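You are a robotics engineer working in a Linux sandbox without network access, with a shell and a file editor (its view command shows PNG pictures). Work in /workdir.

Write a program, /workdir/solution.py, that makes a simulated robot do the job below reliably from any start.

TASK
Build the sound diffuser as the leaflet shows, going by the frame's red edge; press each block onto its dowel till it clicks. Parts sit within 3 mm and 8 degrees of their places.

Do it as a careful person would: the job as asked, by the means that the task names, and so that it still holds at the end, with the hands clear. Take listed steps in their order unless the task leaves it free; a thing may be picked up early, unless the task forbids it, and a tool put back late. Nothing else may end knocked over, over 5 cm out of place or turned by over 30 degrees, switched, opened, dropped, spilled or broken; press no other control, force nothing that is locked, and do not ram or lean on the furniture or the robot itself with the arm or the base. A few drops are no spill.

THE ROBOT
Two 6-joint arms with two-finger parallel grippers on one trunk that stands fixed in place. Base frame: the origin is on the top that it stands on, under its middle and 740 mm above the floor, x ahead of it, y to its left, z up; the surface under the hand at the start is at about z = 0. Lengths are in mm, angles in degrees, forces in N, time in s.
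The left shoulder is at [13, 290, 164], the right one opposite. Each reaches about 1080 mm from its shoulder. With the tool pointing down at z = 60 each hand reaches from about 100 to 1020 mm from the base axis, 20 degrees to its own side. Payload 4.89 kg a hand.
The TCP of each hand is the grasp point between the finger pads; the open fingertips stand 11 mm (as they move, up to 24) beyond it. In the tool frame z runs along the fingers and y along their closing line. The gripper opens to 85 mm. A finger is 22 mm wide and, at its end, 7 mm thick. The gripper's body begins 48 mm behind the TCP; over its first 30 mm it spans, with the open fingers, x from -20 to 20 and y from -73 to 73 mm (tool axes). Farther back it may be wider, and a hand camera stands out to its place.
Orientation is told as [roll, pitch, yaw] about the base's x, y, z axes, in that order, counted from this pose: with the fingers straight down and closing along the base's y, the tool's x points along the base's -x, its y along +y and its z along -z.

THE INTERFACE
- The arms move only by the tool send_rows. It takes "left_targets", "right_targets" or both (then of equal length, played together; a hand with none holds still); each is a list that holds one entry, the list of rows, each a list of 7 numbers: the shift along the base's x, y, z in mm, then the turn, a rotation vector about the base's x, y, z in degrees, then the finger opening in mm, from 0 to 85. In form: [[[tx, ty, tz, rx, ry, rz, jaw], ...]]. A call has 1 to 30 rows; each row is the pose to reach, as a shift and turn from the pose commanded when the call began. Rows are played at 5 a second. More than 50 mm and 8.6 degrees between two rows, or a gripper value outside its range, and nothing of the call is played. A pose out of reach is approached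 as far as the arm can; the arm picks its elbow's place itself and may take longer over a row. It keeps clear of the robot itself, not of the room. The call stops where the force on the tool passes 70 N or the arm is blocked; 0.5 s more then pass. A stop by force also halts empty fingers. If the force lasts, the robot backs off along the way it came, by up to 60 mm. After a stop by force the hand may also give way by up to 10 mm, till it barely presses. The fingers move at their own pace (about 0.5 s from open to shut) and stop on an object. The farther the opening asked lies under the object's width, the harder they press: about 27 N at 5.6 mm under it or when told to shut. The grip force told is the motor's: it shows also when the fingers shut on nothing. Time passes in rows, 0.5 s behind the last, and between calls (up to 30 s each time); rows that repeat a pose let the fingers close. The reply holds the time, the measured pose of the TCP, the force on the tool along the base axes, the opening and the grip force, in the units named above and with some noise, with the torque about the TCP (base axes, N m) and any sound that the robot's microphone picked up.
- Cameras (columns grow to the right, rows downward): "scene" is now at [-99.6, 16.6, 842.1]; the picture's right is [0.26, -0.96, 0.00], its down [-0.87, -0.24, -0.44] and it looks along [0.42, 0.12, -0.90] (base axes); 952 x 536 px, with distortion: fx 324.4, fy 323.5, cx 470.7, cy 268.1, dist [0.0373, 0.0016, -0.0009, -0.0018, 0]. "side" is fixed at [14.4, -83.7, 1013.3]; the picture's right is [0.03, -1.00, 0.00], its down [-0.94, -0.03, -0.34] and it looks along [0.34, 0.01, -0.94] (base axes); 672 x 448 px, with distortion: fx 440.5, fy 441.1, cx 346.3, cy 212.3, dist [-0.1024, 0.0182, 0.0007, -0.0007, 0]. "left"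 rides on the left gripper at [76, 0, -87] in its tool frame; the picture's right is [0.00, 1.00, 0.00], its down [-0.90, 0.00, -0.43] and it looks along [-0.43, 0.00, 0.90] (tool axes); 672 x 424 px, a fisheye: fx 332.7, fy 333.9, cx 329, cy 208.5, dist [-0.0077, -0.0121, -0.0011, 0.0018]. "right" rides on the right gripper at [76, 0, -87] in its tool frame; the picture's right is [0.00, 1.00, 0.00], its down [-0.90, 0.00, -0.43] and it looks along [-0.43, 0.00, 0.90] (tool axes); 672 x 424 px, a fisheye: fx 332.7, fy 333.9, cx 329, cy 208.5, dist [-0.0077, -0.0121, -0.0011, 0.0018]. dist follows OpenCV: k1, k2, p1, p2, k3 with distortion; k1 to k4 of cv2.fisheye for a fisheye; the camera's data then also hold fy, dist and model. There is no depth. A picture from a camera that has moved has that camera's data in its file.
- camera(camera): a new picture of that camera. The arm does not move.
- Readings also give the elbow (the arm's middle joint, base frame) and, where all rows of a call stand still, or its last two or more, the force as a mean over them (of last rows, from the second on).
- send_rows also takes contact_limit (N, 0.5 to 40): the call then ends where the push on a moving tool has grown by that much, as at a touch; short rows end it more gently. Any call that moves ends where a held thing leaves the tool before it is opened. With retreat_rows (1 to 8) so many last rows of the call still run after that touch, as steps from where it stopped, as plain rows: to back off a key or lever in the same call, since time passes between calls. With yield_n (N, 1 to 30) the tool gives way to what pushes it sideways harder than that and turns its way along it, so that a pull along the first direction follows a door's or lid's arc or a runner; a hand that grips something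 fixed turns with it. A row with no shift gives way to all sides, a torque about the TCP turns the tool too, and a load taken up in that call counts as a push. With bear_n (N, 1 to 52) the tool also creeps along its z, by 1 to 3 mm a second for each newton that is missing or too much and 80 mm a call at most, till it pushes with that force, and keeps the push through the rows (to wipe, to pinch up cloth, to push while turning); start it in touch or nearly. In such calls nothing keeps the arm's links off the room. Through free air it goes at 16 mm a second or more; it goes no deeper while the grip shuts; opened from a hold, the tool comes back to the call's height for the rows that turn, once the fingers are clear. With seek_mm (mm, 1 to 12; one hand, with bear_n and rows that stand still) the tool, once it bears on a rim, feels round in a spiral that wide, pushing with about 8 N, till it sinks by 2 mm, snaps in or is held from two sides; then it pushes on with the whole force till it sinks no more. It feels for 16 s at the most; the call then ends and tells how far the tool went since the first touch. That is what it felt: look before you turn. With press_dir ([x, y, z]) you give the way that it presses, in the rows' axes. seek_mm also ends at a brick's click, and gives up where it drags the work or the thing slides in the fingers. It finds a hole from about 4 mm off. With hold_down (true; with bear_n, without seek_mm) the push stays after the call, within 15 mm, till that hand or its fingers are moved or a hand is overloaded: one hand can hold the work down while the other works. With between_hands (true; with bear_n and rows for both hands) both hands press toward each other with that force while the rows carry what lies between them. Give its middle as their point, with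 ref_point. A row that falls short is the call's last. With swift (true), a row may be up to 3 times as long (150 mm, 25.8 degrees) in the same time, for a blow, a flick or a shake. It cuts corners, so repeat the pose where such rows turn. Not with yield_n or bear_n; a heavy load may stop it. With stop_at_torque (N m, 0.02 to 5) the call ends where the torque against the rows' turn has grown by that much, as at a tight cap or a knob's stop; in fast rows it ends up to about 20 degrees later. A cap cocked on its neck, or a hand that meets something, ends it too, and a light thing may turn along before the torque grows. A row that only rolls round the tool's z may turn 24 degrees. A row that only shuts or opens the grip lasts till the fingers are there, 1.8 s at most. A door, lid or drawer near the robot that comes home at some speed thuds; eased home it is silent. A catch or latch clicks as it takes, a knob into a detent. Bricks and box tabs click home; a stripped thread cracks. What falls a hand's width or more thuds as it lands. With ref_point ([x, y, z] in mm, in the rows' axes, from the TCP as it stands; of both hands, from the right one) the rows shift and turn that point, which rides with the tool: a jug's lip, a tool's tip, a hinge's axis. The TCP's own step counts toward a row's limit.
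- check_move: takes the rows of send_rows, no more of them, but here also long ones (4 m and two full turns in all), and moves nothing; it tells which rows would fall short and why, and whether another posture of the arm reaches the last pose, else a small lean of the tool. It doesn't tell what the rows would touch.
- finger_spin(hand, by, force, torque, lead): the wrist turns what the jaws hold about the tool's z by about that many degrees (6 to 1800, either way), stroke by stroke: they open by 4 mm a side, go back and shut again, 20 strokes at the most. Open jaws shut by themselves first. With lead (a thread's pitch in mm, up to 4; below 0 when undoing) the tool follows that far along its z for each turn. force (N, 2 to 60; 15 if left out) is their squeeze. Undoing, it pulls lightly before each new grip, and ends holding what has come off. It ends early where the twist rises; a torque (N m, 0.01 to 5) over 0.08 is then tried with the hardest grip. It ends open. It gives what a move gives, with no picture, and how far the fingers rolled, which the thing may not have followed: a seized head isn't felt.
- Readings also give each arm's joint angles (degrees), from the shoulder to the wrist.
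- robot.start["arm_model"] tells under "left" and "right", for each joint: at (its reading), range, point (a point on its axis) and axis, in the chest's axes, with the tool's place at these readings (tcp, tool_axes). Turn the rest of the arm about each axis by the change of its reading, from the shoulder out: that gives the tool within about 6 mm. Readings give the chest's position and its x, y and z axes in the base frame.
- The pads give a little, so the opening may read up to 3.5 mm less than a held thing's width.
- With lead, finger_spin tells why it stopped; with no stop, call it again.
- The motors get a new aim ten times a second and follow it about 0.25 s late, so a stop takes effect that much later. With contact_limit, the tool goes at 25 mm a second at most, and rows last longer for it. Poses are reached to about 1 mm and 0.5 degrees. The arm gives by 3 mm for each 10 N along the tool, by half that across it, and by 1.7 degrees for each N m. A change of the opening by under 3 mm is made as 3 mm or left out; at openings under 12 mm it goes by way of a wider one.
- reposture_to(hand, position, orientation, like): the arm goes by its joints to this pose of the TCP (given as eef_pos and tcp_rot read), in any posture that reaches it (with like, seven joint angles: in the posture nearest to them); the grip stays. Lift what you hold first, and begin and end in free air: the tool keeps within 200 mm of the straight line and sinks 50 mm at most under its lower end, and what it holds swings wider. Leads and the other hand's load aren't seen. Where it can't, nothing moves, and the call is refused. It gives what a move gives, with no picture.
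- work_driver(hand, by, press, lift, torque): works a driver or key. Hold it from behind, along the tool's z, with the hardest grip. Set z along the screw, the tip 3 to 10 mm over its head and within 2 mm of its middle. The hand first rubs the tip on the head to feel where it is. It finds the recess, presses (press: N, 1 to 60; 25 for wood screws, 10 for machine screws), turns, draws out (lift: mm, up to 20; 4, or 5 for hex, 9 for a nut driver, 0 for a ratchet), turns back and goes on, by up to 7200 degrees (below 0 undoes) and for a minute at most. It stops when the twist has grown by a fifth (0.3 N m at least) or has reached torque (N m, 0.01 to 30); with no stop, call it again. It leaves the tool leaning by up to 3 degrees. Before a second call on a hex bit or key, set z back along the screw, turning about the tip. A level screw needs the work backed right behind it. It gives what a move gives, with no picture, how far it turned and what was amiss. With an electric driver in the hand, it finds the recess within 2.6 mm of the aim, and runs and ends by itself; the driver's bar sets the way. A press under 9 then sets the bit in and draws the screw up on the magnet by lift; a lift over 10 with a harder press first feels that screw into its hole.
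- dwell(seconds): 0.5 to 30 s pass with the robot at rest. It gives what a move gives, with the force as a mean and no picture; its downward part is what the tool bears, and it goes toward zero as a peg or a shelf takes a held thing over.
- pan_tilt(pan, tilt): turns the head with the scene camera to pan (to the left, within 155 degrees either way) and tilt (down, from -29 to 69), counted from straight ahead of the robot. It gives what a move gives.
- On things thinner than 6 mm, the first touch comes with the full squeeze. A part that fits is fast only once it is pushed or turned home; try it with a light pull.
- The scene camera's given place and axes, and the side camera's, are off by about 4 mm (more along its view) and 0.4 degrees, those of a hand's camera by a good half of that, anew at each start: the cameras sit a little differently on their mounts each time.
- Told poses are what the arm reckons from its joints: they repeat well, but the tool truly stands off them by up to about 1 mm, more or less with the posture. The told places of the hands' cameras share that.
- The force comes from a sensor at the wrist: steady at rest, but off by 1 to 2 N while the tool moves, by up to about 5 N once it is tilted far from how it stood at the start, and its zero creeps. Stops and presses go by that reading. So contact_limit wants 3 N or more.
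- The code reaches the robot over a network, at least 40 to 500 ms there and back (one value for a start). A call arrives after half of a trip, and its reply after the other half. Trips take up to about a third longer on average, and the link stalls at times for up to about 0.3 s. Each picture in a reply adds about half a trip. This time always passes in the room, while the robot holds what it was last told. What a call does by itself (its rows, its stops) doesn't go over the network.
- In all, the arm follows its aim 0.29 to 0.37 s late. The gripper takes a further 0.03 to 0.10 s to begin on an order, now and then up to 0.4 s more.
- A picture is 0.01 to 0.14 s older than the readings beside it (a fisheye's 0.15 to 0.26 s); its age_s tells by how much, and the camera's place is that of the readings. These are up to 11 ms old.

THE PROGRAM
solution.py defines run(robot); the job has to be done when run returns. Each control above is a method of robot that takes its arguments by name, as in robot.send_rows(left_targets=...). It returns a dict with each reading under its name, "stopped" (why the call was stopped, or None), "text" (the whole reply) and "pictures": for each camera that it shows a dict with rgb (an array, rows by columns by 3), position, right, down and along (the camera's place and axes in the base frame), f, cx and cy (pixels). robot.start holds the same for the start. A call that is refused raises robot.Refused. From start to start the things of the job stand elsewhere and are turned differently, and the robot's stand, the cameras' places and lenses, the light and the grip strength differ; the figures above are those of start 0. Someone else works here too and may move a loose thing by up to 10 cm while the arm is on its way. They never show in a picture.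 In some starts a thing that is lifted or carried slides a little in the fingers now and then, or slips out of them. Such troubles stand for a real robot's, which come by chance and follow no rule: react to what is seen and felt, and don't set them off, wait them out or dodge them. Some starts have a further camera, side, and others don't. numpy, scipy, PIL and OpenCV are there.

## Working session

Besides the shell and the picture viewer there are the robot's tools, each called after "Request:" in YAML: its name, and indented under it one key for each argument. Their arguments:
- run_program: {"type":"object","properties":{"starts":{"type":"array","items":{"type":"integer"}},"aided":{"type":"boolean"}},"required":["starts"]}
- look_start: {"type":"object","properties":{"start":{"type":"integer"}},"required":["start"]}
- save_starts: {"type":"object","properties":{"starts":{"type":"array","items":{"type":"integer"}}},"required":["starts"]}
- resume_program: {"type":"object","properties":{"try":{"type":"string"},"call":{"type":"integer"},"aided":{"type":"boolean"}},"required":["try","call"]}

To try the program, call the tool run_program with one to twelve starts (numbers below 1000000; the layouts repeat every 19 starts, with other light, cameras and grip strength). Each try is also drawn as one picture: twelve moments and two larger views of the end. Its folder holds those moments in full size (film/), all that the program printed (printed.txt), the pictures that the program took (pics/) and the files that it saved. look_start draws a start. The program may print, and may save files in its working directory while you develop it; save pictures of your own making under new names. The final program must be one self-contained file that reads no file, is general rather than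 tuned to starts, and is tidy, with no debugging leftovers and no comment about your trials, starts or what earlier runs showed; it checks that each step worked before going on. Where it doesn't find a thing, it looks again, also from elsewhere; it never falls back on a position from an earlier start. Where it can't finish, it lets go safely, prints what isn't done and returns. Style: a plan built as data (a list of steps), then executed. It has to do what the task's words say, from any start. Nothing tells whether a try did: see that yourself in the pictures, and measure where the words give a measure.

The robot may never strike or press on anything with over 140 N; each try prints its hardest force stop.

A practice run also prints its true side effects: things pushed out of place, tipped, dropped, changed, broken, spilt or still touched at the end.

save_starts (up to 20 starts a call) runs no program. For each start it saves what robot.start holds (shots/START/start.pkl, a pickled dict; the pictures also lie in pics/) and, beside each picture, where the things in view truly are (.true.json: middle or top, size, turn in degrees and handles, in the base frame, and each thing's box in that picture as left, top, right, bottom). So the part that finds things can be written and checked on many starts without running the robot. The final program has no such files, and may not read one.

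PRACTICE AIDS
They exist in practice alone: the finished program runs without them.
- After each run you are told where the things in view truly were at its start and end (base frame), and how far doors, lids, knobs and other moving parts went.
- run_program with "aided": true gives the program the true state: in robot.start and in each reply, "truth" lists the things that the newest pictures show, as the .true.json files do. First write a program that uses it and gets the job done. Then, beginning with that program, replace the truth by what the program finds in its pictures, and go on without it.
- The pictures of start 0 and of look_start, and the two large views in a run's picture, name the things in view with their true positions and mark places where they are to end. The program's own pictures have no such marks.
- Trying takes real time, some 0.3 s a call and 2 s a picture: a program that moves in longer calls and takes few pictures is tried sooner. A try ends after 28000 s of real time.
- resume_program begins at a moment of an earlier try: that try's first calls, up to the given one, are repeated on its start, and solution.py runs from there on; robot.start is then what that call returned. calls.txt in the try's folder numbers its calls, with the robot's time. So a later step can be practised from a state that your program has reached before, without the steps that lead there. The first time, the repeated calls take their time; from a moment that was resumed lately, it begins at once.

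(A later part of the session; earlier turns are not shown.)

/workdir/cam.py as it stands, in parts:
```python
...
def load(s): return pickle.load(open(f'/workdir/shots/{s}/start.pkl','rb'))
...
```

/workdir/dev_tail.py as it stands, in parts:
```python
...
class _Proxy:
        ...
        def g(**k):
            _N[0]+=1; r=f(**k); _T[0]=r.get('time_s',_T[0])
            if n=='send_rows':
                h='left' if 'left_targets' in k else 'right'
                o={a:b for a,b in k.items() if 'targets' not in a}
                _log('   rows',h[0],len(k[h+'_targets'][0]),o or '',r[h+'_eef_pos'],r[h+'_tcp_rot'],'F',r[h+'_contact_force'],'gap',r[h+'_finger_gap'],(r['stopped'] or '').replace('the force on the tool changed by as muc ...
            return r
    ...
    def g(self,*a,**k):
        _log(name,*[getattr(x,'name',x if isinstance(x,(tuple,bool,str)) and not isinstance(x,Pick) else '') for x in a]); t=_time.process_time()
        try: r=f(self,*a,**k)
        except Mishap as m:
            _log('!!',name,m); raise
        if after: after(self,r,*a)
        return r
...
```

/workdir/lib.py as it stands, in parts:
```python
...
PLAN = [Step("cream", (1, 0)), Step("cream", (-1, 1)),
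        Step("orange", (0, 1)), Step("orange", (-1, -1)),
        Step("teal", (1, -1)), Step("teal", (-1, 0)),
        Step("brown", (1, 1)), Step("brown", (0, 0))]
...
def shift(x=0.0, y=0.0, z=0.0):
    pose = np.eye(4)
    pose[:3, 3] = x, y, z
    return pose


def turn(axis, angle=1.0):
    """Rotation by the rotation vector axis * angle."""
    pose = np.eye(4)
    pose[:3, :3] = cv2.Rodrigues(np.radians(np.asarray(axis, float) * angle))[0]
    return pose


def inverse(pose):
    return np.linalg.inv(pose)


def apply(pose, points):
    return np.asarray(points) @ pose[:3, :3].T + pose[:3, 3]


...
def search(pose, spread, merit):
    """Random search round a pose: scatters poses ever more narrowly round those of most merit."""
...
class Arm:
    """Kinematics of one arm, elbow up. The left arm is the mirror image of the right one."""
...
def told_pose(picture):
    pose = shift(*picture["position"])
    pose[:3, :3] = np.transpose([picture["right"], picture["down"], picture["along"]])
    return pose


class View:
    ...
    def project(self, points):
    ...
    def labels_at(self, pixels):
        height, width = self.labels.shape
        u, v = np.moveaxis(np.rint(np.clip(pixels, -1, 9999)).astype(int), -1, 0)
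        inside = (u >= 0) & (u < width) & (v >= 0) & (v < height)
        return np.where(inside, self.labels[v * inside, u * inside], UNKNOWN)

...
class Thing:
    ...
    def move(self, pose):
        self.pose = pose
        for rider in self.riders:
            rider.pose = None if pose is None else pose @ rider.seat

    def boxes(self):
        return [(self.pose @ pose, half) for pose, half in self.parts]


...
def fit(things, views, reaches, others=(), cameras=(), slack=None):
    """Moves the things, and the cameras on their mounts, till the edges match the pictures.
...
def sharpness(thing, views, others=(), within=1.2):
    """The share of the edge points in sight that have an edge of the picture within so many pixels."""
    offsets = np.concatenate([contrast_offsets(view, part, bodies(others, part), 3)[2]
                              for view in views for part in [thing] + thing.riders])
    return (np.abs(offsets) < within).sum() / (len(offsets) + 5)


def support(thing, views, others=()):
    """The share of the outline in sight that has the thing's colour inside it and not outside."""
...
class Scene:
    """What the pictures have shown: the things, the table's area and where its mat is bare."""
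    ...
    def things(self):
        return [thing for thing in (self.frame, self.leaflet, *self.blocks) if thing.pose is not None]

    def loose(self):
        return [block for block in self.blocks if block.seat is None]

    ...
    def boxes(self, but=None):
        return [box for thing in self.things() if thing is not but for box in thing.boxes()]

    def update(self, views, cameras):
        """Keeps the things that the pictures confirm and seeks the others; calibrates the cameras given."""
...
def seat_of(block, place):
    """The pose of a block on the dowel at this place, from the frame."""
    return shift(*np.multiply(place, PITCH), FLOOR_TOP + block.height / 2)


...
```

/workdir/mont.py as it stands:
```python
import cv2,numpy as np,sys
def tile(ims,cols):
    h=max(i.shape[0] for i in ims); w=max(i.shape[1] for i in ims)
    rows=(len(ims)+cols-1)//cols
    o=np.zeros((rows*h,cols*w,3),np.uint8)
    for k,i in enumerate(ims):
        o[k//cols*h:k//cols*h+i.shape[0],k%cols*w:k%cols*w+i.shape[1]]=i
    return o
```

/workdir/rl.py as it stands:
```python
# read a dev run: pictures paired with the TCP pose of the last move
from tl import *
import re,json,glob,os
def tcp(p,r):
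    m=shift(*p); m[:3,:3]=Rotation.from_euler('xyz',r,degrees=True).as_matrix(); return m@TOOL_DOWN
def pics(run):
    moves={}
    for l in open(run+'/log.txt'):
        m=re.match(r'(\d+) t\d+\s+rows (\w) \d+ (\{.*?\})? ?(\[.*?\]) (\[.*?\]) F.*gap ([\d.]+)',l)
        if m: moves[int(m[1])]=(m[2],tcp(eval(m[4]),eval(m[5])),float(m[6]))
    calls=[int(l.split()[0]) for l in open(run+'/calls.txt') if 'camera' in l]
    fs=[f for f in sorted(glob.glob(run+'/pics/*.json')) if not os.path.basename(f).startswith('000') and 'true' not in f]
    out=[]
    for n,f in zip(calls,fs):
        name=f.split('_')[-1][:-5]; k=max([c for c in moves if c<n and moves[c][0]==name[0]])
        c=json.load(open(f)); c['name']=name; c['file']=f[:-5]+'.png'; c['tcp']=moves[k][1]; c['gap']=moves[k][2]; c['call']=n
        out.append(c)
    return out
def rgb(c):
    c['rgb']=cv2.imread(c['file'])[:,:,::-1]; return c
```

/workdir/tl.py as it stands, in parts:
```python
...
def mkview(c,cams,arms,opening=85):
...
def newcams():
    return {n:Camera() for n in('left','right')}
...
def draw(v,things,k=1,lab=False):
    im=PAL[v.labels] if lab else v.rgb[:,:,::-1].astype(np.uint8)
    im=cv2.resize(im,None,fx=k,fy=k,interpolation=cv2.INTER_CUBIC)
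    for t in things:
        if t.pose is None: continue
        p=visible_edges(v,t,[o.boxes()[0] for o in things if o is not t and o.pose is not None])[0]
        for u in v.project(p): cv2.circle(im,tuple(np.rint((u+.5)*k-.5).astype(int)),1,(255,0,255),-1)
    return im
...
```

```bash
cd /workdir && ls -la runs/012_start5/ | head -20; wc runs/012_start5/log.txt; head -c 600 runs/012_start5/log.txt; echo; sed -n 235,300p runs/012_start5/calls.txt | cut -c1-100 | head -20; ls runs/012_start5/pics | sed -n '1,4p;100,104p'; df -h /workdir | tail -1
```

```text
total 2016
drwxr-xr-x  4 agent agent    4096 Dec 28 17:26 .
drwxr-xr-x 32 agent agent    4096 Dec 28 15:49 ..
-rw-r--r--  1 agent agent   46971 Jan  1  1970 calls.txt
drwxr-xr-x  2 agent agent    4096 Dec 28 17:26 film
-rw-r--r--  1 agent agent 1629433 Jan  1  1970 film.png
-rw-r--r--  1 agent agent    7500 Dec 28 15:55 hole_107_orange_0.86.png
-rw-r--r--  1 agent agent    7693 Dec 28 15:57 hole_135_orange_1.36.png
-rw-r--r--  1 agent agent    7961 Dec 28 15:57 hole_154_teal_1.18.png
-rw-r--r--  1 agent agent    7279 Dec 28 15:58 hole_176_teal_16.19.png
-rw-r--r--  1 agent agent    7729 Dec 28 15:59 hole_191_teal_0.39.png
-rw-r--r--  1 agent agent    7371 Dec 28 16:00 hole_216_brown_0.91.png
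-rw-r--r--  1 agent agent    8325 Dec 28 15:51 hole_34_cream_0.23.png
-rw-r--r--  1 agent agent    8094 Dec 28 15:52 hole_51_cream_0.60.png
-rw-r--r--  1 agent agent    7854 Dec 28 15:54 hole_86_orange_0.87.png
-rw-r--r--  1 agent agent  125756 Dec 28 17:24 log.txt
drwxr-xr-x  2 agent agent   69632 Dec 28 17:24 pics
-rw-r--r--  1 agent agent     952 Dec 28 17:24 printed.txt
-rw-r--r--  1 agent agent   83172 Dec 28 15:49 solution.py
  1473  22629 125756 runs/012_start5/log.txt
0 t0 recover
1 t2    rows r 7  [512.2, -393.7, 400.0] [-0.1, 0.0, 0.0] F [0.0, 0.5, -0.3] gap 85.1  
2 t4    rows l 5  [559.9, 32.3, 399.5] [0.0, 0.1, -0.1] F [-0.4, 0.1, 0.0] gap 85.1  
3 t9    rows r 19  [0.2, -192.9, 617.1] [0.0, 0.1, 70.2] F [0.7, 0.7, -0.1] gap 85.1  
4 t13    rows l 18  [0.0, 193.3, 616.1] [0.1, -0.2, -70.1] F [-0.3, 0.0, 0.4] gap 85.1  
4 t13 survey
5 t19    rows l 22  [290.9, 265.7, 336.4] [-0.1, 0.0, 79.2] F [0.1, -0.1, 1.1] gap 85.1  
6 t20    rows l 4  [299.9, 284.9, 300.4] [0.0, 0.0, 89.9] F [-0.2, -0.4, 0.8] gap 85.1  
8 t25    rows l 16  [280.2, 284.9, 330.2] [-0
235 570.5 s send_rows
236 570.7 s camera
237 573.8 s send_rows
238 574.0 s camera
239 578.7 s send_rows
240 579.0 s camera
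241 583.6 s send_rows
242 583.9 s camera
243 590.1 s send_rows
244 591.7 s send_rows
245 597.0 s send_rows
246 598.6 s send_rows
247 598.8 s camera
248 603.1 s send_rows
249 603.3 s camera
250 607.6 s send_rows
251 607.8 s camera
252 610.9 s send_rows
253 611.0 s camera
254 615.8 s send_rows
000_left.json
000_left.png
000_right.json
000_right.png
1052_left.png
1054_left.json
1054_left.png
1056_left.json
1056_left.png
/dev/vda        252G  2.4G   79G   3% /
```

```bash
cd /workdir && grep -E "!! take|set_down|take |70|passes|force" runs/012_start4/log.txt | grep -vE "err |rows.*gap [0-9.]+ +$" | cut -c1-220 | head -50; grep -B6 "did not close on the brown" runs/012_start4/log.txt | grep rows | cut -c1-150;  grep -B10 "take the fingers did not close" runs/012_start15/log.txt | cut -c1-170
```

```text
32 t75 take cream block 
40 t97 set_down right
46 t112 take cream block 
60 t137 take cream block 
70 t157      inhand sharp 0.88
70 t157      inhand [-0.8   0.89 23.3 ] [-0.01 -0.   -1.  ] [-0.  1. -0.]
70 t157      refit frame [-1.16 -2.24  0.14 -0.    0.01 -0.01] sharp 0.96
70 t157 lower right  (0, 0)
78 t178 take orange block 
86 t198 set_down left
93 t216 take orange block 
114 t258 take teal block 
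121 t276 !! take the fingers did not close on the teal block
152 t349 take brown block 
160 t369      inhand sharp 0.70
160 t369 set_down left
166 t383 take teal block 
174 t409 !! take the fingers did not close on the teal block
203 t474      teal block [270.69 285.26  55.69] [-0. -0.  1.]
203 t474 take teal block 
213 t503 !! take the fingers did not close on the teal block
241 t565 take brown block 
246 t578    rows l 2  [391.1, 435.7, 92.0] [0.2, -0.2, 60.1] F [0.2, -1.2, 0.1] gap 48.0 the force on the tool passed its limit at 70 N (the readings are from after the stop) 
248 t580 set_down left
252 t589    rows l 11 {'contact_limit': 4.0} [495.6, 470.0, 92.3] [0.5, -0.4, 140.2] F [0.3, -1.1, 0.8] gap 48.0 CONTACT 
254 t592 take teal block 
261 t608 !! take the fingers did not close on the teal block
289 t668      brown block [496.58 470.22  61.55] [ 0.   -0.01  1.  ]
291 t673 take teal block 
300 t697 set_down left
301 t703 look left
302 t703      inhand sharp 0.79
302 t703      inhand [10.57  0.73 10.6 ] [ 0.71 -0.   -0.7 ] [0.7  0.   0.71]
304 t707    rows l 11 {'contact_limit': 4.0} [248.5, -285.0, 47.7] [-0.2, 45.5, 99.9] F [-1.8, -1.5, 1.1] gap 44.8 CONTACT 
306 t710 take teal block 
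315 t736 !! take the fingers did not close on the teal block
344 t800      teal block [270.6  285.04  55.72] [-0. -0.  1.]
344 t800      brown block [497.03 470.82  60.79] [ 0.   -0.01  1.  ]
344 t800 take brown block 
351 t819 !! take the fingers did not close on the brown block
379 t879      teal block [270.48 284.55  56.29] [-0. -0.  1.]
381 t883 take brown block 
389 t902 set_down right
393 t911    rows r 10 {'contact_limit': 4.0} [506.6, -239.2, 70.5] [0.0, -59.9, 140.5] F [-0.6, 0.1, 1.9] gap 44.8 CONTACT 
395 t915 take teal block 
403 t936 !! take the fingers did not close on the teal block
431 t998      teal block [270.53 284.82  56.02] [-0. -0.  1.]
431 t998 take brown block 
435 t1013      hole brown block 1 0.70
440 t1021 set_down left
347 t810    rows l 4  [494.8, 468.7, 153.3] [-0.2, 0.1, 139.9] F [0.9, -0.8, 0.3] gap 76.0  
348 t814    rows l 14 {'contact_limit': 6.0} [494.9, 469.7, 83.2] [-0.2, 0.1, 139.9] F [0.8, -0.7, 1.1] gap 76.0  
349 t815    rows l 2  [494.9, 469.5, 84.2] [-0.2, 0.1, 139.9] F [0.2, -1.6, 3.2] gap 54.8  
350 t817    rows l 2  [495.1, 469.4, 83.2] [-0.2, 0.1, 139.9] F [0.9, -1.0, 0.7] gap 76.5  
351 t819    rows l 6  [494.4, 469.3, 153.3] [-0.2, 0.1, 139.9] F [0.7, -0.9, -0.5] gap 76.5  
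450 t1045    rows l 14 {'contact_limit': 6.0} [390.5, 505.3, 83.5] [-0.1, 0.1, 59.7] F [0.4, -0.5, 0.6] gap 63.5  
451 t1046    rows l 2  [390.8, 504.9, 85.4] [-0.2, -0.1, 59.6] F [-1.3, -1.3, 6.2] gap 53.2  
452 t1048    rows l 2  [390.8, 504.9, 85.4] [-0.2, 0.0, 59.7] F [0.3, -0.7, 0.0] gap 63.2  
453 t1050    rows l 6  [389.8, 505.0, 153.3] [-0.2, 0.0, 59.7] F [0.6, -1.0, -0.2] gap 63.2  
51 t114 take cream block 
52 t117    rows r 10  [214.0, -138.3, 121.0] [-1.1, 0.0, -8.3] F [0.7, -0.3, 0.4] gap 76.5  
52 t117 look right
53 t117      refit cream block [ 0.91  0.48 -1.07  0.87  0.52 -0.26] sharp 0.92
53 t117      hole cream block 1 0.44
54 t118    rows r 4  [216.0, -138.2, 120.0] [-0.3, 0.7, -8.3] F [0.7, 0.1, 1.2] gap 76.5  
55 t122    rows r 14 {'contact_limit': 6.0} [215.1, -138.7, 50.2] [-0.4, 0.7, -8.3] F [0.5, -0.3, 0.0] gap 76.5  
56 t123    rows r 2  [215.2, -138.7, 50.2] [-0.3, 0.7, -8.3] F [0.5, -0.5, 0.0] gap 30.1  
57 t125    rows r 2  [215.1, -138.7, 50.2] [-0.3, 0.7, -8.3] F [0.3, -0.5, -0.1] gap 76.0  
58 t127    rows r 6  [215.7, -139.0, 120.2] [-0.3, 0.7, -8.3] F [0.3, -0.1, 0.2] gap 76.0  
58 t127 !! take the fingers did not close on the cream block
```

```bash
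cd /workdir && awk '{print $1}' runs/012_start5/log.txt | uniq | tr '\n' ' ' | cut -c1-1200; echo; grep -avE "rows|err " runs/012_start5/log.txt | sed -n '150,215p' | cut -c1-170
```

```text
0 1 2 3 4 5 6 8 10 12 14 16 18 19 20 21 23 25 27 29 31 32 33 34 35 36 37 38 39 40 41 42 43 44 45 46 47 48 49 50 51 52 53 54 55 56 57 58 59 60 61 62 63 64 65 66 67 68 69 70 71 72 73 74 75 76 77 78 79 80 81 82 83 84 85 86 87 88 89 90 91 92 93 94 95 96 97 98 99 100 101 102 103 104 105 106 107 108 109 110 111 112 113 114 115 116 117 118 119 120 121 122 123 124 125 126 127 128 129 130 131 132 133 134 135 136 137 138 139 140 141 142 143 144 145 146 147 148 149 150 151 152 153 154 155 156 157 158 159 160 161 162 163 164 165 166 167 168 169 170 171 172 173 174 175 176 177 178 179 180 181 182 183 184 185 186 187 188 189 190 191 192 193 194 195 196 197 198 199 200 201 202 203 204 205 206 207 208 209 210 211 212 213 214 215 216 217 218 219 220 221 222 223 224 225 226 227 228 229 230 231 233 235 237 239 241 243 244 245 246 248 250 252 254 256 258 260 262 264 266 268 270 272 274 276 278 280 282 283 284 286 288 290 292 294 296 298 300 302 304 306 307 309 311 313 315 317 318 320 322 324 326 328 330 331 332 334 336 338 340 342 344 345 347 349 351 353 355 356 357 358 360 362 364 366 368 370 371 372 373 375 377 379 381 383 385 387 389 391 393 395 397 399 401 403 405 407 408 409 411 413 415 417 419 4

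183 t457 set_down left
184 t465 look left
185 t465      inhand sharp 0.81
185 t465      inhand [-10.04  -0.1   10.55] [-0.72 -0.   -0.69] [-0.69 -0.    0.72]
189 t473 advance Step(colour='teal', place=(-1, 0))
189 t473 take teal block 
190 t477 look left
191 t477      refit teal block [ 0.19 -0.14 -1.73  0.39 -0.36  0.15] sharp 0.94
191 t477      hole teal block 1 0.39
195 t487 look left
196 t487      inhand sharp 0.91
196 t487      inhand [ 0.02 -0.16 50.82] [-0.  0. -1.] [-1.  0.  0.]
196 t487 mount left (-1, 0)
197 t491 look left
198 t491      inhand sharp 0.92
198 t491      inhand [-0.16 -0.21 51.39] [-0.01  0.01 -1.  ] [-1.    0.    0.01]
198 t491      refit frame [ 0.04 -0.14  0.03 -0.   -0.   -0.07] sharp 0.97
198 t491 lower left  (0, 0)
210 t515 advance Step(colour='teal', place=(-1, 0))
210 t515 press_home teal block
214 t523 advance Step(colour='brown', place=(1, 1))
214 t523 take brown block 
215 t526 look left
216 t526      refit brown block [ 0.62  1.12 -1.19  0.68 -0.01  0.02] sharp 0.83
216 t526      hole brown block 1 0.91
220 t536 look left
221 t536      inhand sharp 0.89
221 t536 !! look the orange block has moved
221 t536 !! take the orange block has moved
221 t536 !! advance the orange block has moved
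221 t536 recover
222 t538 set_down left
223 t543 look left
224 t543      inhand sharp 0.92
224 t543      inhand [ 0.57 -0.22 65.07] [-0.01  0.   -1.  ] [-1.   -0.    0.01]
229 t554 survey
356 t859 !! survey not found: brown block
356 t859 !! recover not found: brown block
356 t859 recover
357 t868 survey
483 t1166 !! survey not found: brown block
483 t1166 !! recover not found: brown block
483 t1166 recover
484 t1175 survey
610 t1480 !! survey not found: brown block
610 t1480 !! recover not found: brown block
610 t1480 recover
611 t1489 survey
737 t1785 !! survey not found: brown block
737 t1785 !! recover not found: brown block
737 t1785 recover
738 t1792 survey
864 t2090 !! survey not found: brown block
864 t2090 !! recover not found: brown block
864 t2090 recover
865 t2097 survey
991 t2393 !! survey not found: brown block
991 t2393 !! recover not found: brown block
991 t2393 recover
992 t2401 survey
1118 t2702 !! survey not found: brown block
1118 t2702 !! recover not found: brown block
1118 t2702 recover
1119 t2711 survey
1245 t3014 !! survey not found: brown block
1245 t3014 !! recover not found: brown block
```

```bash
cd /workdir && cat tl.py t13.py | head -120; sed -n 36,95p src/p3_see.py
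```

```text
from lib import *
import cam
from mont import tile
np.set_printoptions(precision=2,suppress=True,linewidth=170)
PAL=np.array([[0,0,0],[90,160,90],[90,70,70],[255,255,255],[0,0,255],[150,230,250],[0,130,255],[200,200,0],[30,60,120]],np.uint8)
def mkview(c,cams,arms,opening=85):
    v=View(c,cams[c['name']],told_pose(c)); v.name=c['name']; v.file=c.get('file')
    boxes=[];J={n:PARKED for n in arms}
    if c['name']!='scene':
        C=shift(76,0,-87); C[:3,:3]=np.transpose([[0,1,0],[-.903,0,-.4297],[-.4297,0,.903]])
        tool=v.told@inverse(C); v.tool=tool
        boxes=[(tool@p,h) for p,h in hand_boxes(opening)[:7]]
        J[c['name']]=arms[c['name']].solve([tool])[0][0]
    B=[arms[n].balls(J[n][None])[0] for n in arms]
    v.blank(boxes,np.vstack([b[0][0] for b in B]),np.concatenate([b[1] for b in B]))
    return v
def newcams():
    return {n:Camera() for n in('left','right')}
def getviews(s):
    st=cam.load(s); arms={n:Arm(n,st) for n in('left','right')}; cams=newcams()
    return [mkview(c,cams,arms) for k,c in enumerate(cam.survey(s)) if k not in(0,7,14)],cams
def draw(v,things,k=1,lab=False):
    im=PAL[v.labels] if lab else v.rgb[:,:,::-1].astype(np.uint8)
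    im=cv2.resize(im,None,fx=k,fy=k,interpolation=cv2.INTER_CUBIC)
    for t in things:
        if t.pose is None: continue
        p=visible_edges(v,t,[o.boxes()[0] for o in things if o is not t and o.pose is not None])[0]
        for u in v.project(p): cv2.circle(im,tuple(np.rint((u+.5)*k-.5).astype(int)),1,(255,0,255),-1)
    return im
def loadfit(s):
    import pickle
    views,cams=getviews(s); P,M=pickle.load(open(f'/workdir/v/fit{s}.pkl','rb'))
    for n in M: cams[n].mount=M[n]
    things=[]
    for n,p in P:
        t=new_frame() if n=='frame' else new_leaflet() if n=='leaflet' else Block(n.split()[0])
        t.pose=p; things.append(t)
    return views,cams,things
from rl import *
import pickle
P=pics('runs/008_start0'); st=cam.load(0); arms={n:Arm(n,st) for n in('left','right')}
for mode in('told','tcp'):
    cams=newcams(); lens={}
    def mk(c):
        v=mkview(rgb(c),cams,arms,min(c['gap'],85))
        lens.setdefault(c['name'],inverse(c['tcp'])@told_pose(c))
        if mode=='tcp': v.told=c['tcp']@lens[c['name']]
        return v
    views=[mk(c) for c in P[:12]]
    sc=Scene(); sc.update(views,list(cams.values()))
    off=np.concatenate([contrast_offsets(v,t,bodies(sc.things(),t),2)[2] for v in views for t in [sc.frame]+sc.blocks])
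    print(mode,'mad',np.nanmedian(np.abs(off)),{n:step_between(np.eye(4),c.mount) for n,c in cams.items()},sc.frame.pose[:3,3])
    for n in cams: print('   lens',(lens[n]@cams[n].mount)[:3,3])
    for call,g in((41,shift(-.8,0,23.3)@turn(X,180)),(68,shift(-.8,0,22)@turn(X,180)),(76,shift(-.8,0,22)@turn(X,180)),(92,shift(-.8,0,22)@turn(X,180))):
        c=[c for c in P if c['call']==call][0]; v=mk(c); b=Block('cream'); b.pose=c['tcp']@g
        m=measure_in_hand(b,v,c['tcp']); f=sc.frame; p0=f.pose
        if call>41 and not f.riders:
            r=Block('cream'); r.seat=seat_of(r,(1,0)); f.riders.append(r); f.move(f.pose)
        fit([f],[v],(10,6,3,2,2),[f,b]+f.riders,slack=[5,5,1,.1,.1,3])
        print('  ',call,'%.2f'%m,(inverse(c['tcp'])@b.pose)[:3,3],'frame',f.pose[:3,3],'yaw %.2f'%np.degrees(np.arctan2(f.pose[1,0],f.pose[0,0])),'block-in-frame',(inverse(f.pose)@b.pose)[:3,3])
        if mode=='tcp' and call in(41,76): cv2.imwrite(f'v/m{call}.png',draw(v,[f,b]+f.riders,2))


def told_pose(picture):
    pose = shift(*picture["position"])
    pose[:3, :3] = np.transpose([picture["right"], picture["down"], picture["along"]])
    return pose


class View:
    """A picture with its camera's geometry and a colour label for each pixel. told is the camera's nominal pose."""

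    def __init__(self, picture, camera, told):
        self.camera, self.told = camera, told
        self.rgb = np.asarray(picture["rgb"], np.float32)
        self.labels = colour_labels(self.rgb, camera)
        self.focal = np.array([picture["f"], picture.get("fy", picture["f"])])
        self.centre = np.array([picture["cx"], picture["cy"]])
        self.dist = np.append(picture.get("dist", []), np.zeros(5))[:5]
        self.fisheye = picture.get("model") == "fisheye"

    @property
    def pose(self):
        return self.told @ self.camera.mount

    @property
    def eye(self):
        return self.pose[:3, 3]

    def project(self, points):
        pose, k = self.pose, self.dist
        x, y, z = np.moveaxis((points - pose[:3, 3]) @ pose[:3, :3], -1, 0)
        if self.fisheye:
            radius = np.hypot(x, y) + 1e-9
            angle = np.arctan2(radius, z)
            gain = angle * np.polyval([k[3], k[2], k[1], k[0], 1], angle ** 2) / radius
            u, v, sharp = x * gain, y * gain, angle < 1.02
        else:
            x, y, sharp = x / np.maximum(z, 1), y / np.maximum(z, 1), z > 1
            square = x * x + y * y
            gain = np.polyval([k[4], k[1], k[0], 1], square)
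            u = x * gain + 2 * k[2] * x * y + k[3] * (square + 2 * x * x)
            v = y * gain + 2 * k[3] * x * y + k[2] * (square + 2 * y * y)
        return np.where(sharp[..., None], np.stack([u, v], -1) * self.focal + self.centre, -9.0)

    def labels_at(self, pixels):
        height, width = self.labels.shape
        u, v = np.moveaxis(np.rint(np.clip(pixels, -1, 9999)).astype(int), -1, 0)
        inside = (u >= 0) & (u < width) & (v >= 0) & (v < height)
        return np.where(inside, self.labels[v * inside, u * inside], UNKNOWN)

    def colours_at(self, pixels):
        if not pixels.size:
            return np.zeros(pixels.shape[:-1] + (3,))
        grid = pixels.reshape(len(pixels), -1, 2).astype(np.float32)
        colours = cv2.remap(self.rgb, grid, None, cv2.INTER_CUBIC, borderMode=cv2.BORDER_REPLICATE)
        return colours.reshape(pixels.shape[:-1] + (3,))

    def blank(self, boxes, balls, radii):
        """Marks as unknown the pixels that show these parts of the robot."""
        height, width = self.labels.shape
```

```bash
cd /workdir && python - <<'E'
import re
s=open('rl.py').read()
s=s.replace("""    calls=[int(l.split()[0]) for l in open(run+'/calls.txt') if 'camera' in l]
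    fs=[f for f in sorted(glob.glob(run+'/pics/*.json')) if not os.path.basename(f).startswith('000') and 'true' not in f]
""","""    calls=[int(l.split()[0]) for l in open(run+'/calls.txt') if 'camera' in l]
    fs=[f for f in sorted(glob.glob(run+'/pics/*.json'),key=lambda f:int(os.path.basename(f).split('_')[0])) if not os.path.basename(f).startswith('000') and 'true' not in f]
""")
s+='''
class Replay:
    def __init__(s,run,start):
        s.P={c['call']:c for c in pics(run)}; st=cam.load(start%19); s.arms={n:Arm(n,st) for n in('left','right')}; s.cams=newcams(); s.lens={}
        for c in s.P.values(): s.lens.setdefault(c['name'],inverse(c['tcp'])@told_pose(c))
    def view(s,call):
        c=dict(s.P[call]); v=mkview(rgb(c),s.cams,s.arms,min(c['gap'],85)); v.told=c['tcp']@s.lens[c['name']]; v.tcp=c['tcp']; v.call=call
        return v
    def views(s,a,b): return [s.view(k) for k in s.P if a<=k<=b]
    def first(s):
        sc=Scene(); sc.update([s.view(k) for k in list(s.P)[:12]],list(s.cams.values())); return sc
def seat(sc,n):
    for st in PLAN[:n]:
        b=next(b for b in sc.loose() if b.colour==st.colour); b.seat=seat_of(b,st.place); sc.frame.riders.append(b)
    sc.frame.move(sc.frame.pose)
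'''
open('rl.py','w').write(s)
E
cat > t14.py <<'E'
from rl import *
R=Replay('runs/012_start5',5); sc=R.first(); seat(sc,6)
for t in sc.things(): print(t.name,t.pose[:3,3],t.pose[:3,2])
v=R.view(221)
for t in sc.things():
    pose,half=t.boxes()[0]
    grid=np.array(list(itertools.product(np.linspace(-1,1,5),repeat=3)))*np.maximum(half-5,0)
    print(t.name,np.bincount(v.labels_at(v.project(apply(pose,grid))),minlength=9),'%.2f'%sharpness(t,[v],sc.things(),2.0))
ims=[draw(v,sc.things()),draw(v,[],lab=True)]
br=[b for b in sc.loose()]
b=min(br,key=lambda b:b.pose[1,3]); b.pose=shift(495,-229,62)@turn(Z,-170)
V=R.views(231,256); print([v.call for v in V])
for b in br:
    fit([b],V,(6,3,2),sc.things()); print(b.pose[:3,3],'support %.2f sharp %.2f'%(support(b,V,sc.things()),sharpness(b,V,sc.things(),2.0)))
    print([('%.2f'%support(b,[v],sc.things()),'%.2f'%sharpness(b,[v],sc.things(),2.0)) for v in V])
for v in V[6:8]: ims+=[draw(v,br),draw(v,[],lab=True)]
cv2.imwrite('v/a.png',np.vstack([np.hstack(ims[i:i+2]) for i in range(0,len(ims),2)]))
E
python t14.py
```

```text
frame [341.71  36.89  -0.  ] [ 0. -0.  1.]
leaflet [485.83  88.42   0.01] [ 0. -0.  1.]
cream block [295.96  41.68  35.  ] [ 0. -0.  1.]
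cream block [382.67 -13.65  35.  ] [ 0. -0.  1.]
orange block [336.92  -8.86  49.  ] [ 0. -0.  1.]
orange block [392.25  77.85  49.  ] [ 0. -0.  1.]
teal block [300.75  87.43  63.  ] [ 0. -0.  1.]
teal block [387.46  32.1   63.  ] [ 0. -0.  1.]
brown block [ 386.51 -240.98   70.01] [0.   0.01 1.  ]
brown block [194.33 291.44  29.82] [0.98 0.15 0.11]
frame [30  4  0  0 10 38 20  9 14] 0.90
leaflet [95  0  0 20  0  0  5  5  0] 0.83
cream block [60  0  0  0  0  9 20  0 36] 0.36
cream block [  0   0   0   0   0 122   0   0   3] 0.87
orange block [  0   0   0   0   0   0 125   0   0] 0.92
orange block [25 38  0  0  0  3  6 51  2] 0.44
teal block [121   0   0   0   0   1   3   0   0] 0.00
teal block [18 29  0  0  0 28  6 40  4] 0.76
brown block [  0   0   6   5   0   0   0   0 114] 0.20
brown block [125   0   0   0   0   0   0   0   0] 0.00
[232, 234, 236, 238, 240, 242, 247, 249, 251, 253, 255]
[ 495.82 -229.49   61.84] support 0.27 sharp 0.96
[('0.00', '0.00'), ('0.29', '0.95'), ('0.00', '0.00'), ('0.00', '0.55'), ('0.26', '0.77'), ('0.00', '0.00'), ('0.32', '0.96'), ('0.05', '0.96'), ('0.57', '0.95'), ('0.00', '0.00'), ('0.03', '0.92')]
[194.39 291.49  29.68] support 0.87 sharp 0.97
[('0.73', '0.90'), ('0.92', '0.92'), ('0.58', '0.93'), ('0.00', '0.00'), ('0.87', '0.95'), ('0.85', '0.90'), ('0.00', '0.00'), ('0.87', '0.92'), ('0.00', '0.00'), ('0.90', '0.91'), ('0.89', '0.96')]
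```

View /workdir/v/a.png

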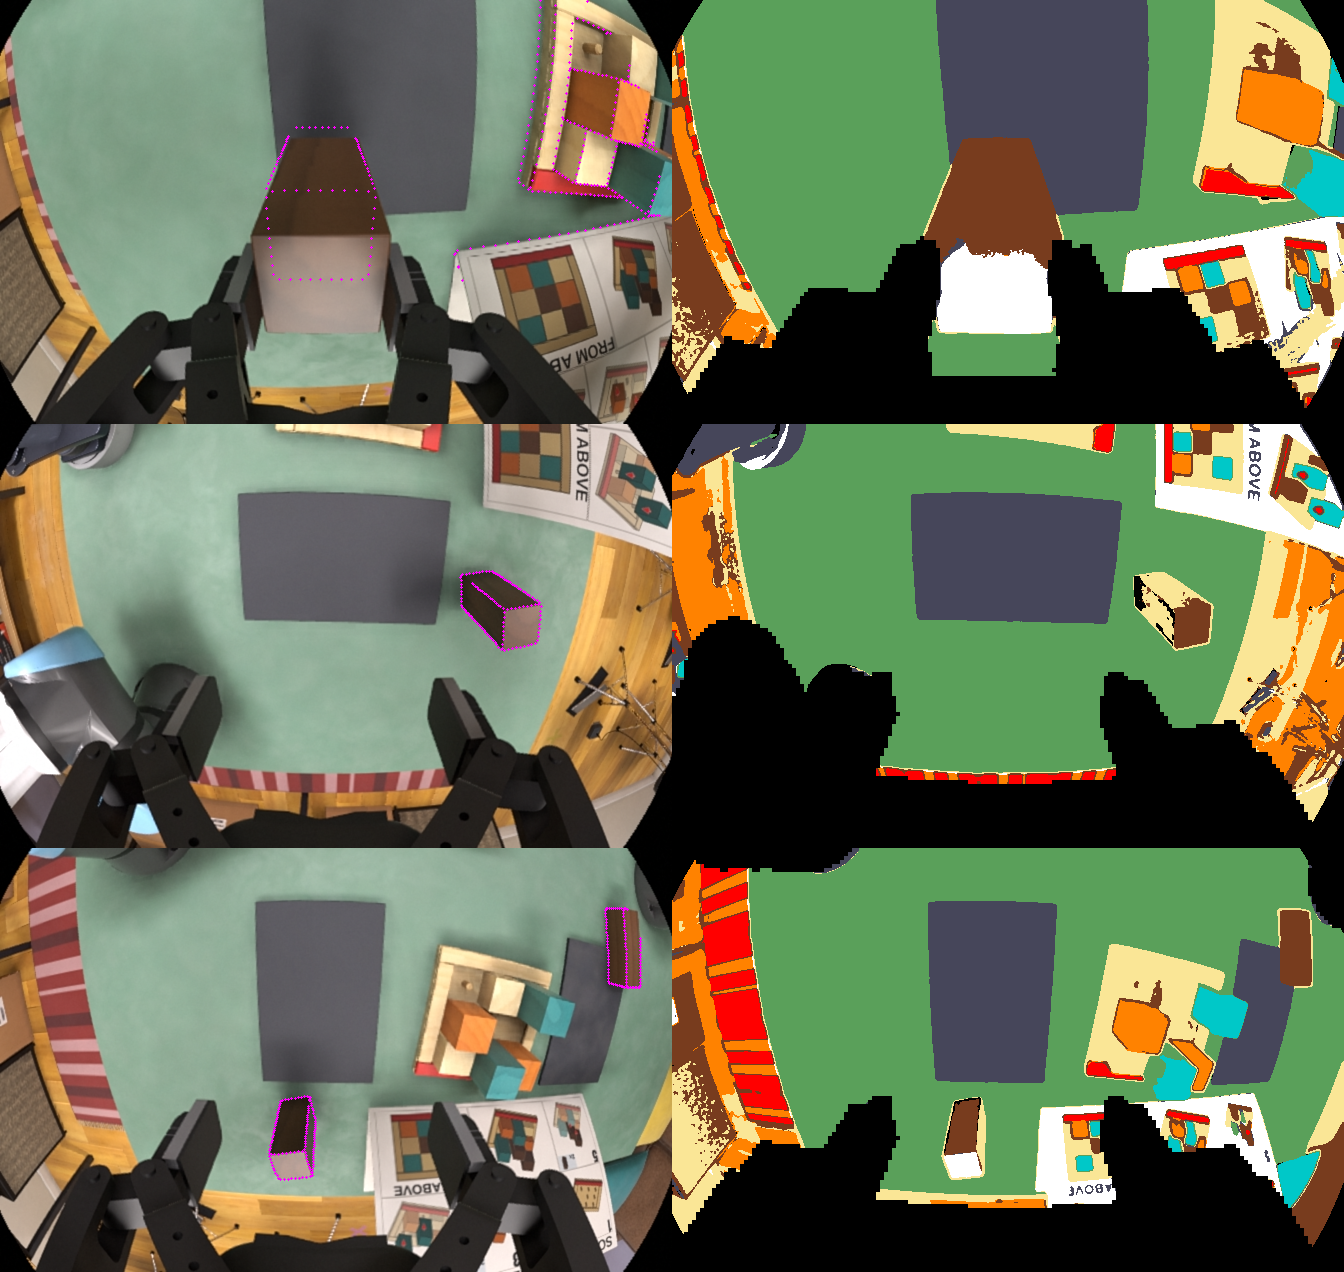

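```bash
cd /workdir && awk '$1>=242 && $1<=252' runs/012_start4/log.txt | cut -c1-190 | grep -v "err "; cat > t15.py <<'E'
import re,glob,numpy as np
H={"cream": 40.0, "orange": 68.0, "teal": 96.0, "brown": 124.0}
for f in sorted(glob.glob('runs/01[1-9]*/log.txt')):
    col=None
    for l in open(f):
        m=re.search(r'take (\w+) block',l)
        if m and '!!' not in l: col=m[1]; first=True
        m=re.search(r'gap ([\d.]+)',l)
        if m: gap=m[1]
        m=re.search(r'inhand \[(.*?)\] \[(.*?)\] \[(.*?)\]',l)
        if m and first:
            first=False
            p,z,x=[np.array(g.split(),float) for g in m.groups()]
            R=np.stack([x,np.cross(z,x),z],1); half=np.array([22.5,22.5,H[col]/2]); out=[]
            for xx in(-19,-12,0,12,19):
                zs=np.arange(-70,30,.5); P=np.stack([0*zs+xx,0*zs,zs],1); ins=(np.abs((P-p)@R)<half).all(1)
                out.append(-zs[ins].min() if ins.any() else None)
            if max(o or 0 for o in out)>15: print(f[5:16],col,gap,out)
E
python t15.py
```

```text
242 t572    rows l 13  [391.9, 435.8, 161.5] [0.2, -0.2, 60.6] F [0.5, -0.8, 0.4] gap 76.0  
242 t572 look left
243 t572      refit brown block [-0.51  0.16  0.16 -0.27 -0.13 -0.62] sharp 0.94
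243 t572      hole brown block 1 1.14
244 t574    rows l 4  [390.9, 435.6, 161.6] [0.2, -0.2, 60.1] F [0.6, -0.9, 0.4] gap 76.0  
245 t577    rows l 14 {'contact_limit': 6.0} [391.2, 435.8, 91.9] [0.2, -0.2, 60.1] F [0.3, -0.9, 0.6] gap 76.0  
246 t578    rows l 2  [391.1, 435.7, 92.0] [0.2, -0.2, 60.1] F [0.2, -1.2, 0.1] gap 48.0 the force on the tool passed its limit at 70 N (the readings are from after the stop) 
247 t580    rows l 6  [390.9, 435.6, 127.1] [0.2, -0.2, 60.1] F [0.7, -0.8, -1.4] gap 48.0  
247 t580 look left
248 t580      inhand sharp 0.89
248 t580      inhand [-0.3   0.36 30.46] [-0.01  0.01 -1.  ] [ 1.    0.   -0.01]
248 t580 set_down left
249 t584    rows l 15  [496.0, 469.9, 127.9] [0.5, -0.4, 140.2] F [0.2, -0.8, -1.3] gap 48.0  
249 t584 look left
250 t584      inhand sharp 0.91
250 t584      inhand [-0.25  0.35 30.56] [-0.01  0.01 -1.  ] [ 1.    0.   -0.01]
251 t586    rows l 4  [496.1, 470.1, 104.6] [0.5, -0.4, 140.2] F [0.5, -0.8, -0.7] gap 48.0  
252 t589    rows l 11 {'contact_limit': 4.0} [495.6, 470.0, 92.3] [0.5, -0.4, 140.2] F [0.3, -1.1, 0.8] gap 48.0 CONTACT 
011_start0/ orange 45.3 [np.float64(29.0), np.float64(22.0), np.float64(10.0), np.float64(-2.0), np.float64(-8.5)]
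011_start0/ orange 46.0 [np.float64(22.0), np.float64(24.0), np.float64(27.0), np.float64(30.5), np.float64(8.5)]
011_start0/ orange 46.5 [np.float64(22.0), np.float64(24.0), np.float64(27.5), np.float64(31.0), np.float64(7.0)]
011_start0/ orange 46.5 [np.float64(22.5), np.float64(24.5), np.float64(28.0), np.float64(28.5), np.float64(3.5)]
011_start0/ orange 44.9 [np.float64(-0.5), np.float64(4.0), np.float64(11.0), np.float64(17.5), np.float64(18.5)]
011_start0/ orange 46.5 [np.float64(9.5), np.float64(28.0), np.float64(25.0), np.float64(21.5), np.float64(20.0)]
011_start0/ teal 44.9 [np.float64(11.0), np.float64(12.5), np.float64(16.0), np.float64(15.0), np.float64(-10.0)]
012_start1/ orange 44.9 [np.float64(29.0), np.float64(21.5), np.float64(9.5), np.float64(-2.5), np.float64(-10.0)]
012_start1/ orange 44.9 [np.float64(29.0), np.float64(22.0), np.float64(10.0), np.float64(-2.0), np.float64(-9.0)]
012_start1/ brown 45.2 [np.float64(17.0), np.float64(13.5), np.float64(7.5), np.float64(1.0), np.float64(-2.5)]
012_start15 orange 45.1 [np.float64(-2.5), np.float64(3.0), np.float64(13.0), np.float64(22.5), np.float64(28.5)]
012_start15 brown 44.8 [np.float64(1.0), np.float64(5.0), np.float64(12.0), np.float64(19.0), np.float64(23.0)]
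012_start15 brown 44.8 [np.float64(27.0), np.float64(20.0), np.float64(7.5), np.float64(-5.0), np.float64(-12.5)]
012_start4/ orange 44.8 [np.float64(29.0), np.float64(22.0), np.float64(9.5), np.float64(-2.5), np.float64(-9.5)]
012_start4/ brown 48.0 [np.float64(31.0), np.float64(31.0), np.float64(31.5), np.float64(31.5), np.float64(31.5)]
012_start4/ teal 44.8 [np.float64(-8.5), np.float64(-1.5), np.float64(10.5), np.float64(22.5), np.float64(29.5)]
012_start4/ brown 44.8 [np.float64(19.5), np.float64(15.5), np.float64(9.0), np.float64(2.0), np.float64(-2.0)]
012_start4/ brown 47.5 [np.float64(31.0), np.float64(31.0), np.float64(31.0), np.float64(31.0), np.float64(31.0)]
012_start4/ brown 45.2 [np.float64(17.5), np.float64(17.5), np.float64(17.5), np.float64(17.5), np.float64(17.5)]
012_start5/ teal 44.8 [np.float64(27.5), np.float64(20.5), np.float64(9.0), np.float64(-3.0), np.float64(-10.0)]
```

```bash
cd /workdir && cat ed.py mk.sh && cat dry.py | head -150
```

```text
def sub(f,a,b,n=1):
    f='src/'+f if f[0]=='p' and f[1].isdigit() else f
    s=open(f).read(); assert s.count(a)>=1,(f,a); assert n==0 or s.count(a)==n,(f,a,s.count(a)); open(f,'w').write(s.replace(a,b))
def swap(f,start,nxt,new):
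    f='src/'+f; s=open(f).read(); i=s.index(start); j=s.index(nxt,i+5) if nxt else len(s); open(f,'w').write(s[:i]+new+s[j:])
cd /workdir; cat src/p[0-9]_*.py > lib.py; cat lib.py dev_tail.py > solution.py
# kinematic dry run of the planner with perfect perception
from t10 import *
import lib
def reply(h,pose,gap):
    r=dict(h.reply); n=h.name
    r[n+'_eef_pos']=pose[:3,3]; r[n+'_tcp_rot']=Rotation.from_matrix((pose@TOOL_DOWN)[:3,:3]).as_euler('xyz',degrees=True)
    r[n+'_joint angles']=np.insert(h.arm.solve([pose])[0][0],2,0); r[n+'_finger_gap']=gap; h.reply=r; h.aim=pose
def send(h,poses,**o):
    reply(h,poses[-1],(h.held.width_in(h.in_hand) if h.held else 45) if h.opening==GRIP else h.opening)
    if 'bear_n' in o: h.clicked=True
    if o.get('contact_limit')==4.0: reply(h,raised(poses[-1],8),h.gap); return False
    if 'contact_limit' in o and h.opening==0: return False
    return True
Hand.send=send; Hand.gripping=property(lambda h: h.held is not None); import warnings; warnings.simplefilter('ignore')
def dry(s,seed=0,prep=None,verbose=False):
    B=setup(s); sc=B.scene; rng=np.random.default_rng(seed); B.calibrated=True; out=[]
    for h in B.hands: reply(h,h.parking,85)
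    for b in sc.blocks:
        if not b.upright and rng.random()<.5: b.pose=b.pose@turn(X,180)
        b.bore_known=True
    if prep: prep(B,rng)
    B.look=lambda h: setattr(h.held,'pose',h.pose@h.in_hand) if h.held else None
    B.refit=lambda *a: None; lib.read_bore=lib.choose_axis=lambda *a: None
    def survey(): sc.certain=True; out.append('!')
    B.survey=survey
    lg=B.let_go
    def let_go(h,o):
        b=h.held; lg(h,o)
        out.append(b.colour[0].upper()+h.name[0] if b.seat is not None else b.colour[0]+h.name[0]+('^' if b.upright else '_')+('%s'%b.pose[:2,3].round() if verbose else ''))
    B.let_go=let_go; t=time.process_time()
    ok=all(B.carry_out(st) for st in PLAN); B.finish()
    return ok,' '.join(out),round(time.process_time()-t),B
if __name__=='__main__':
    lib.MOVES_PER_STEP=9
    for s in map(int,sys.argv[1:]): print(s,*dry(s)[:3],flush=True)
```

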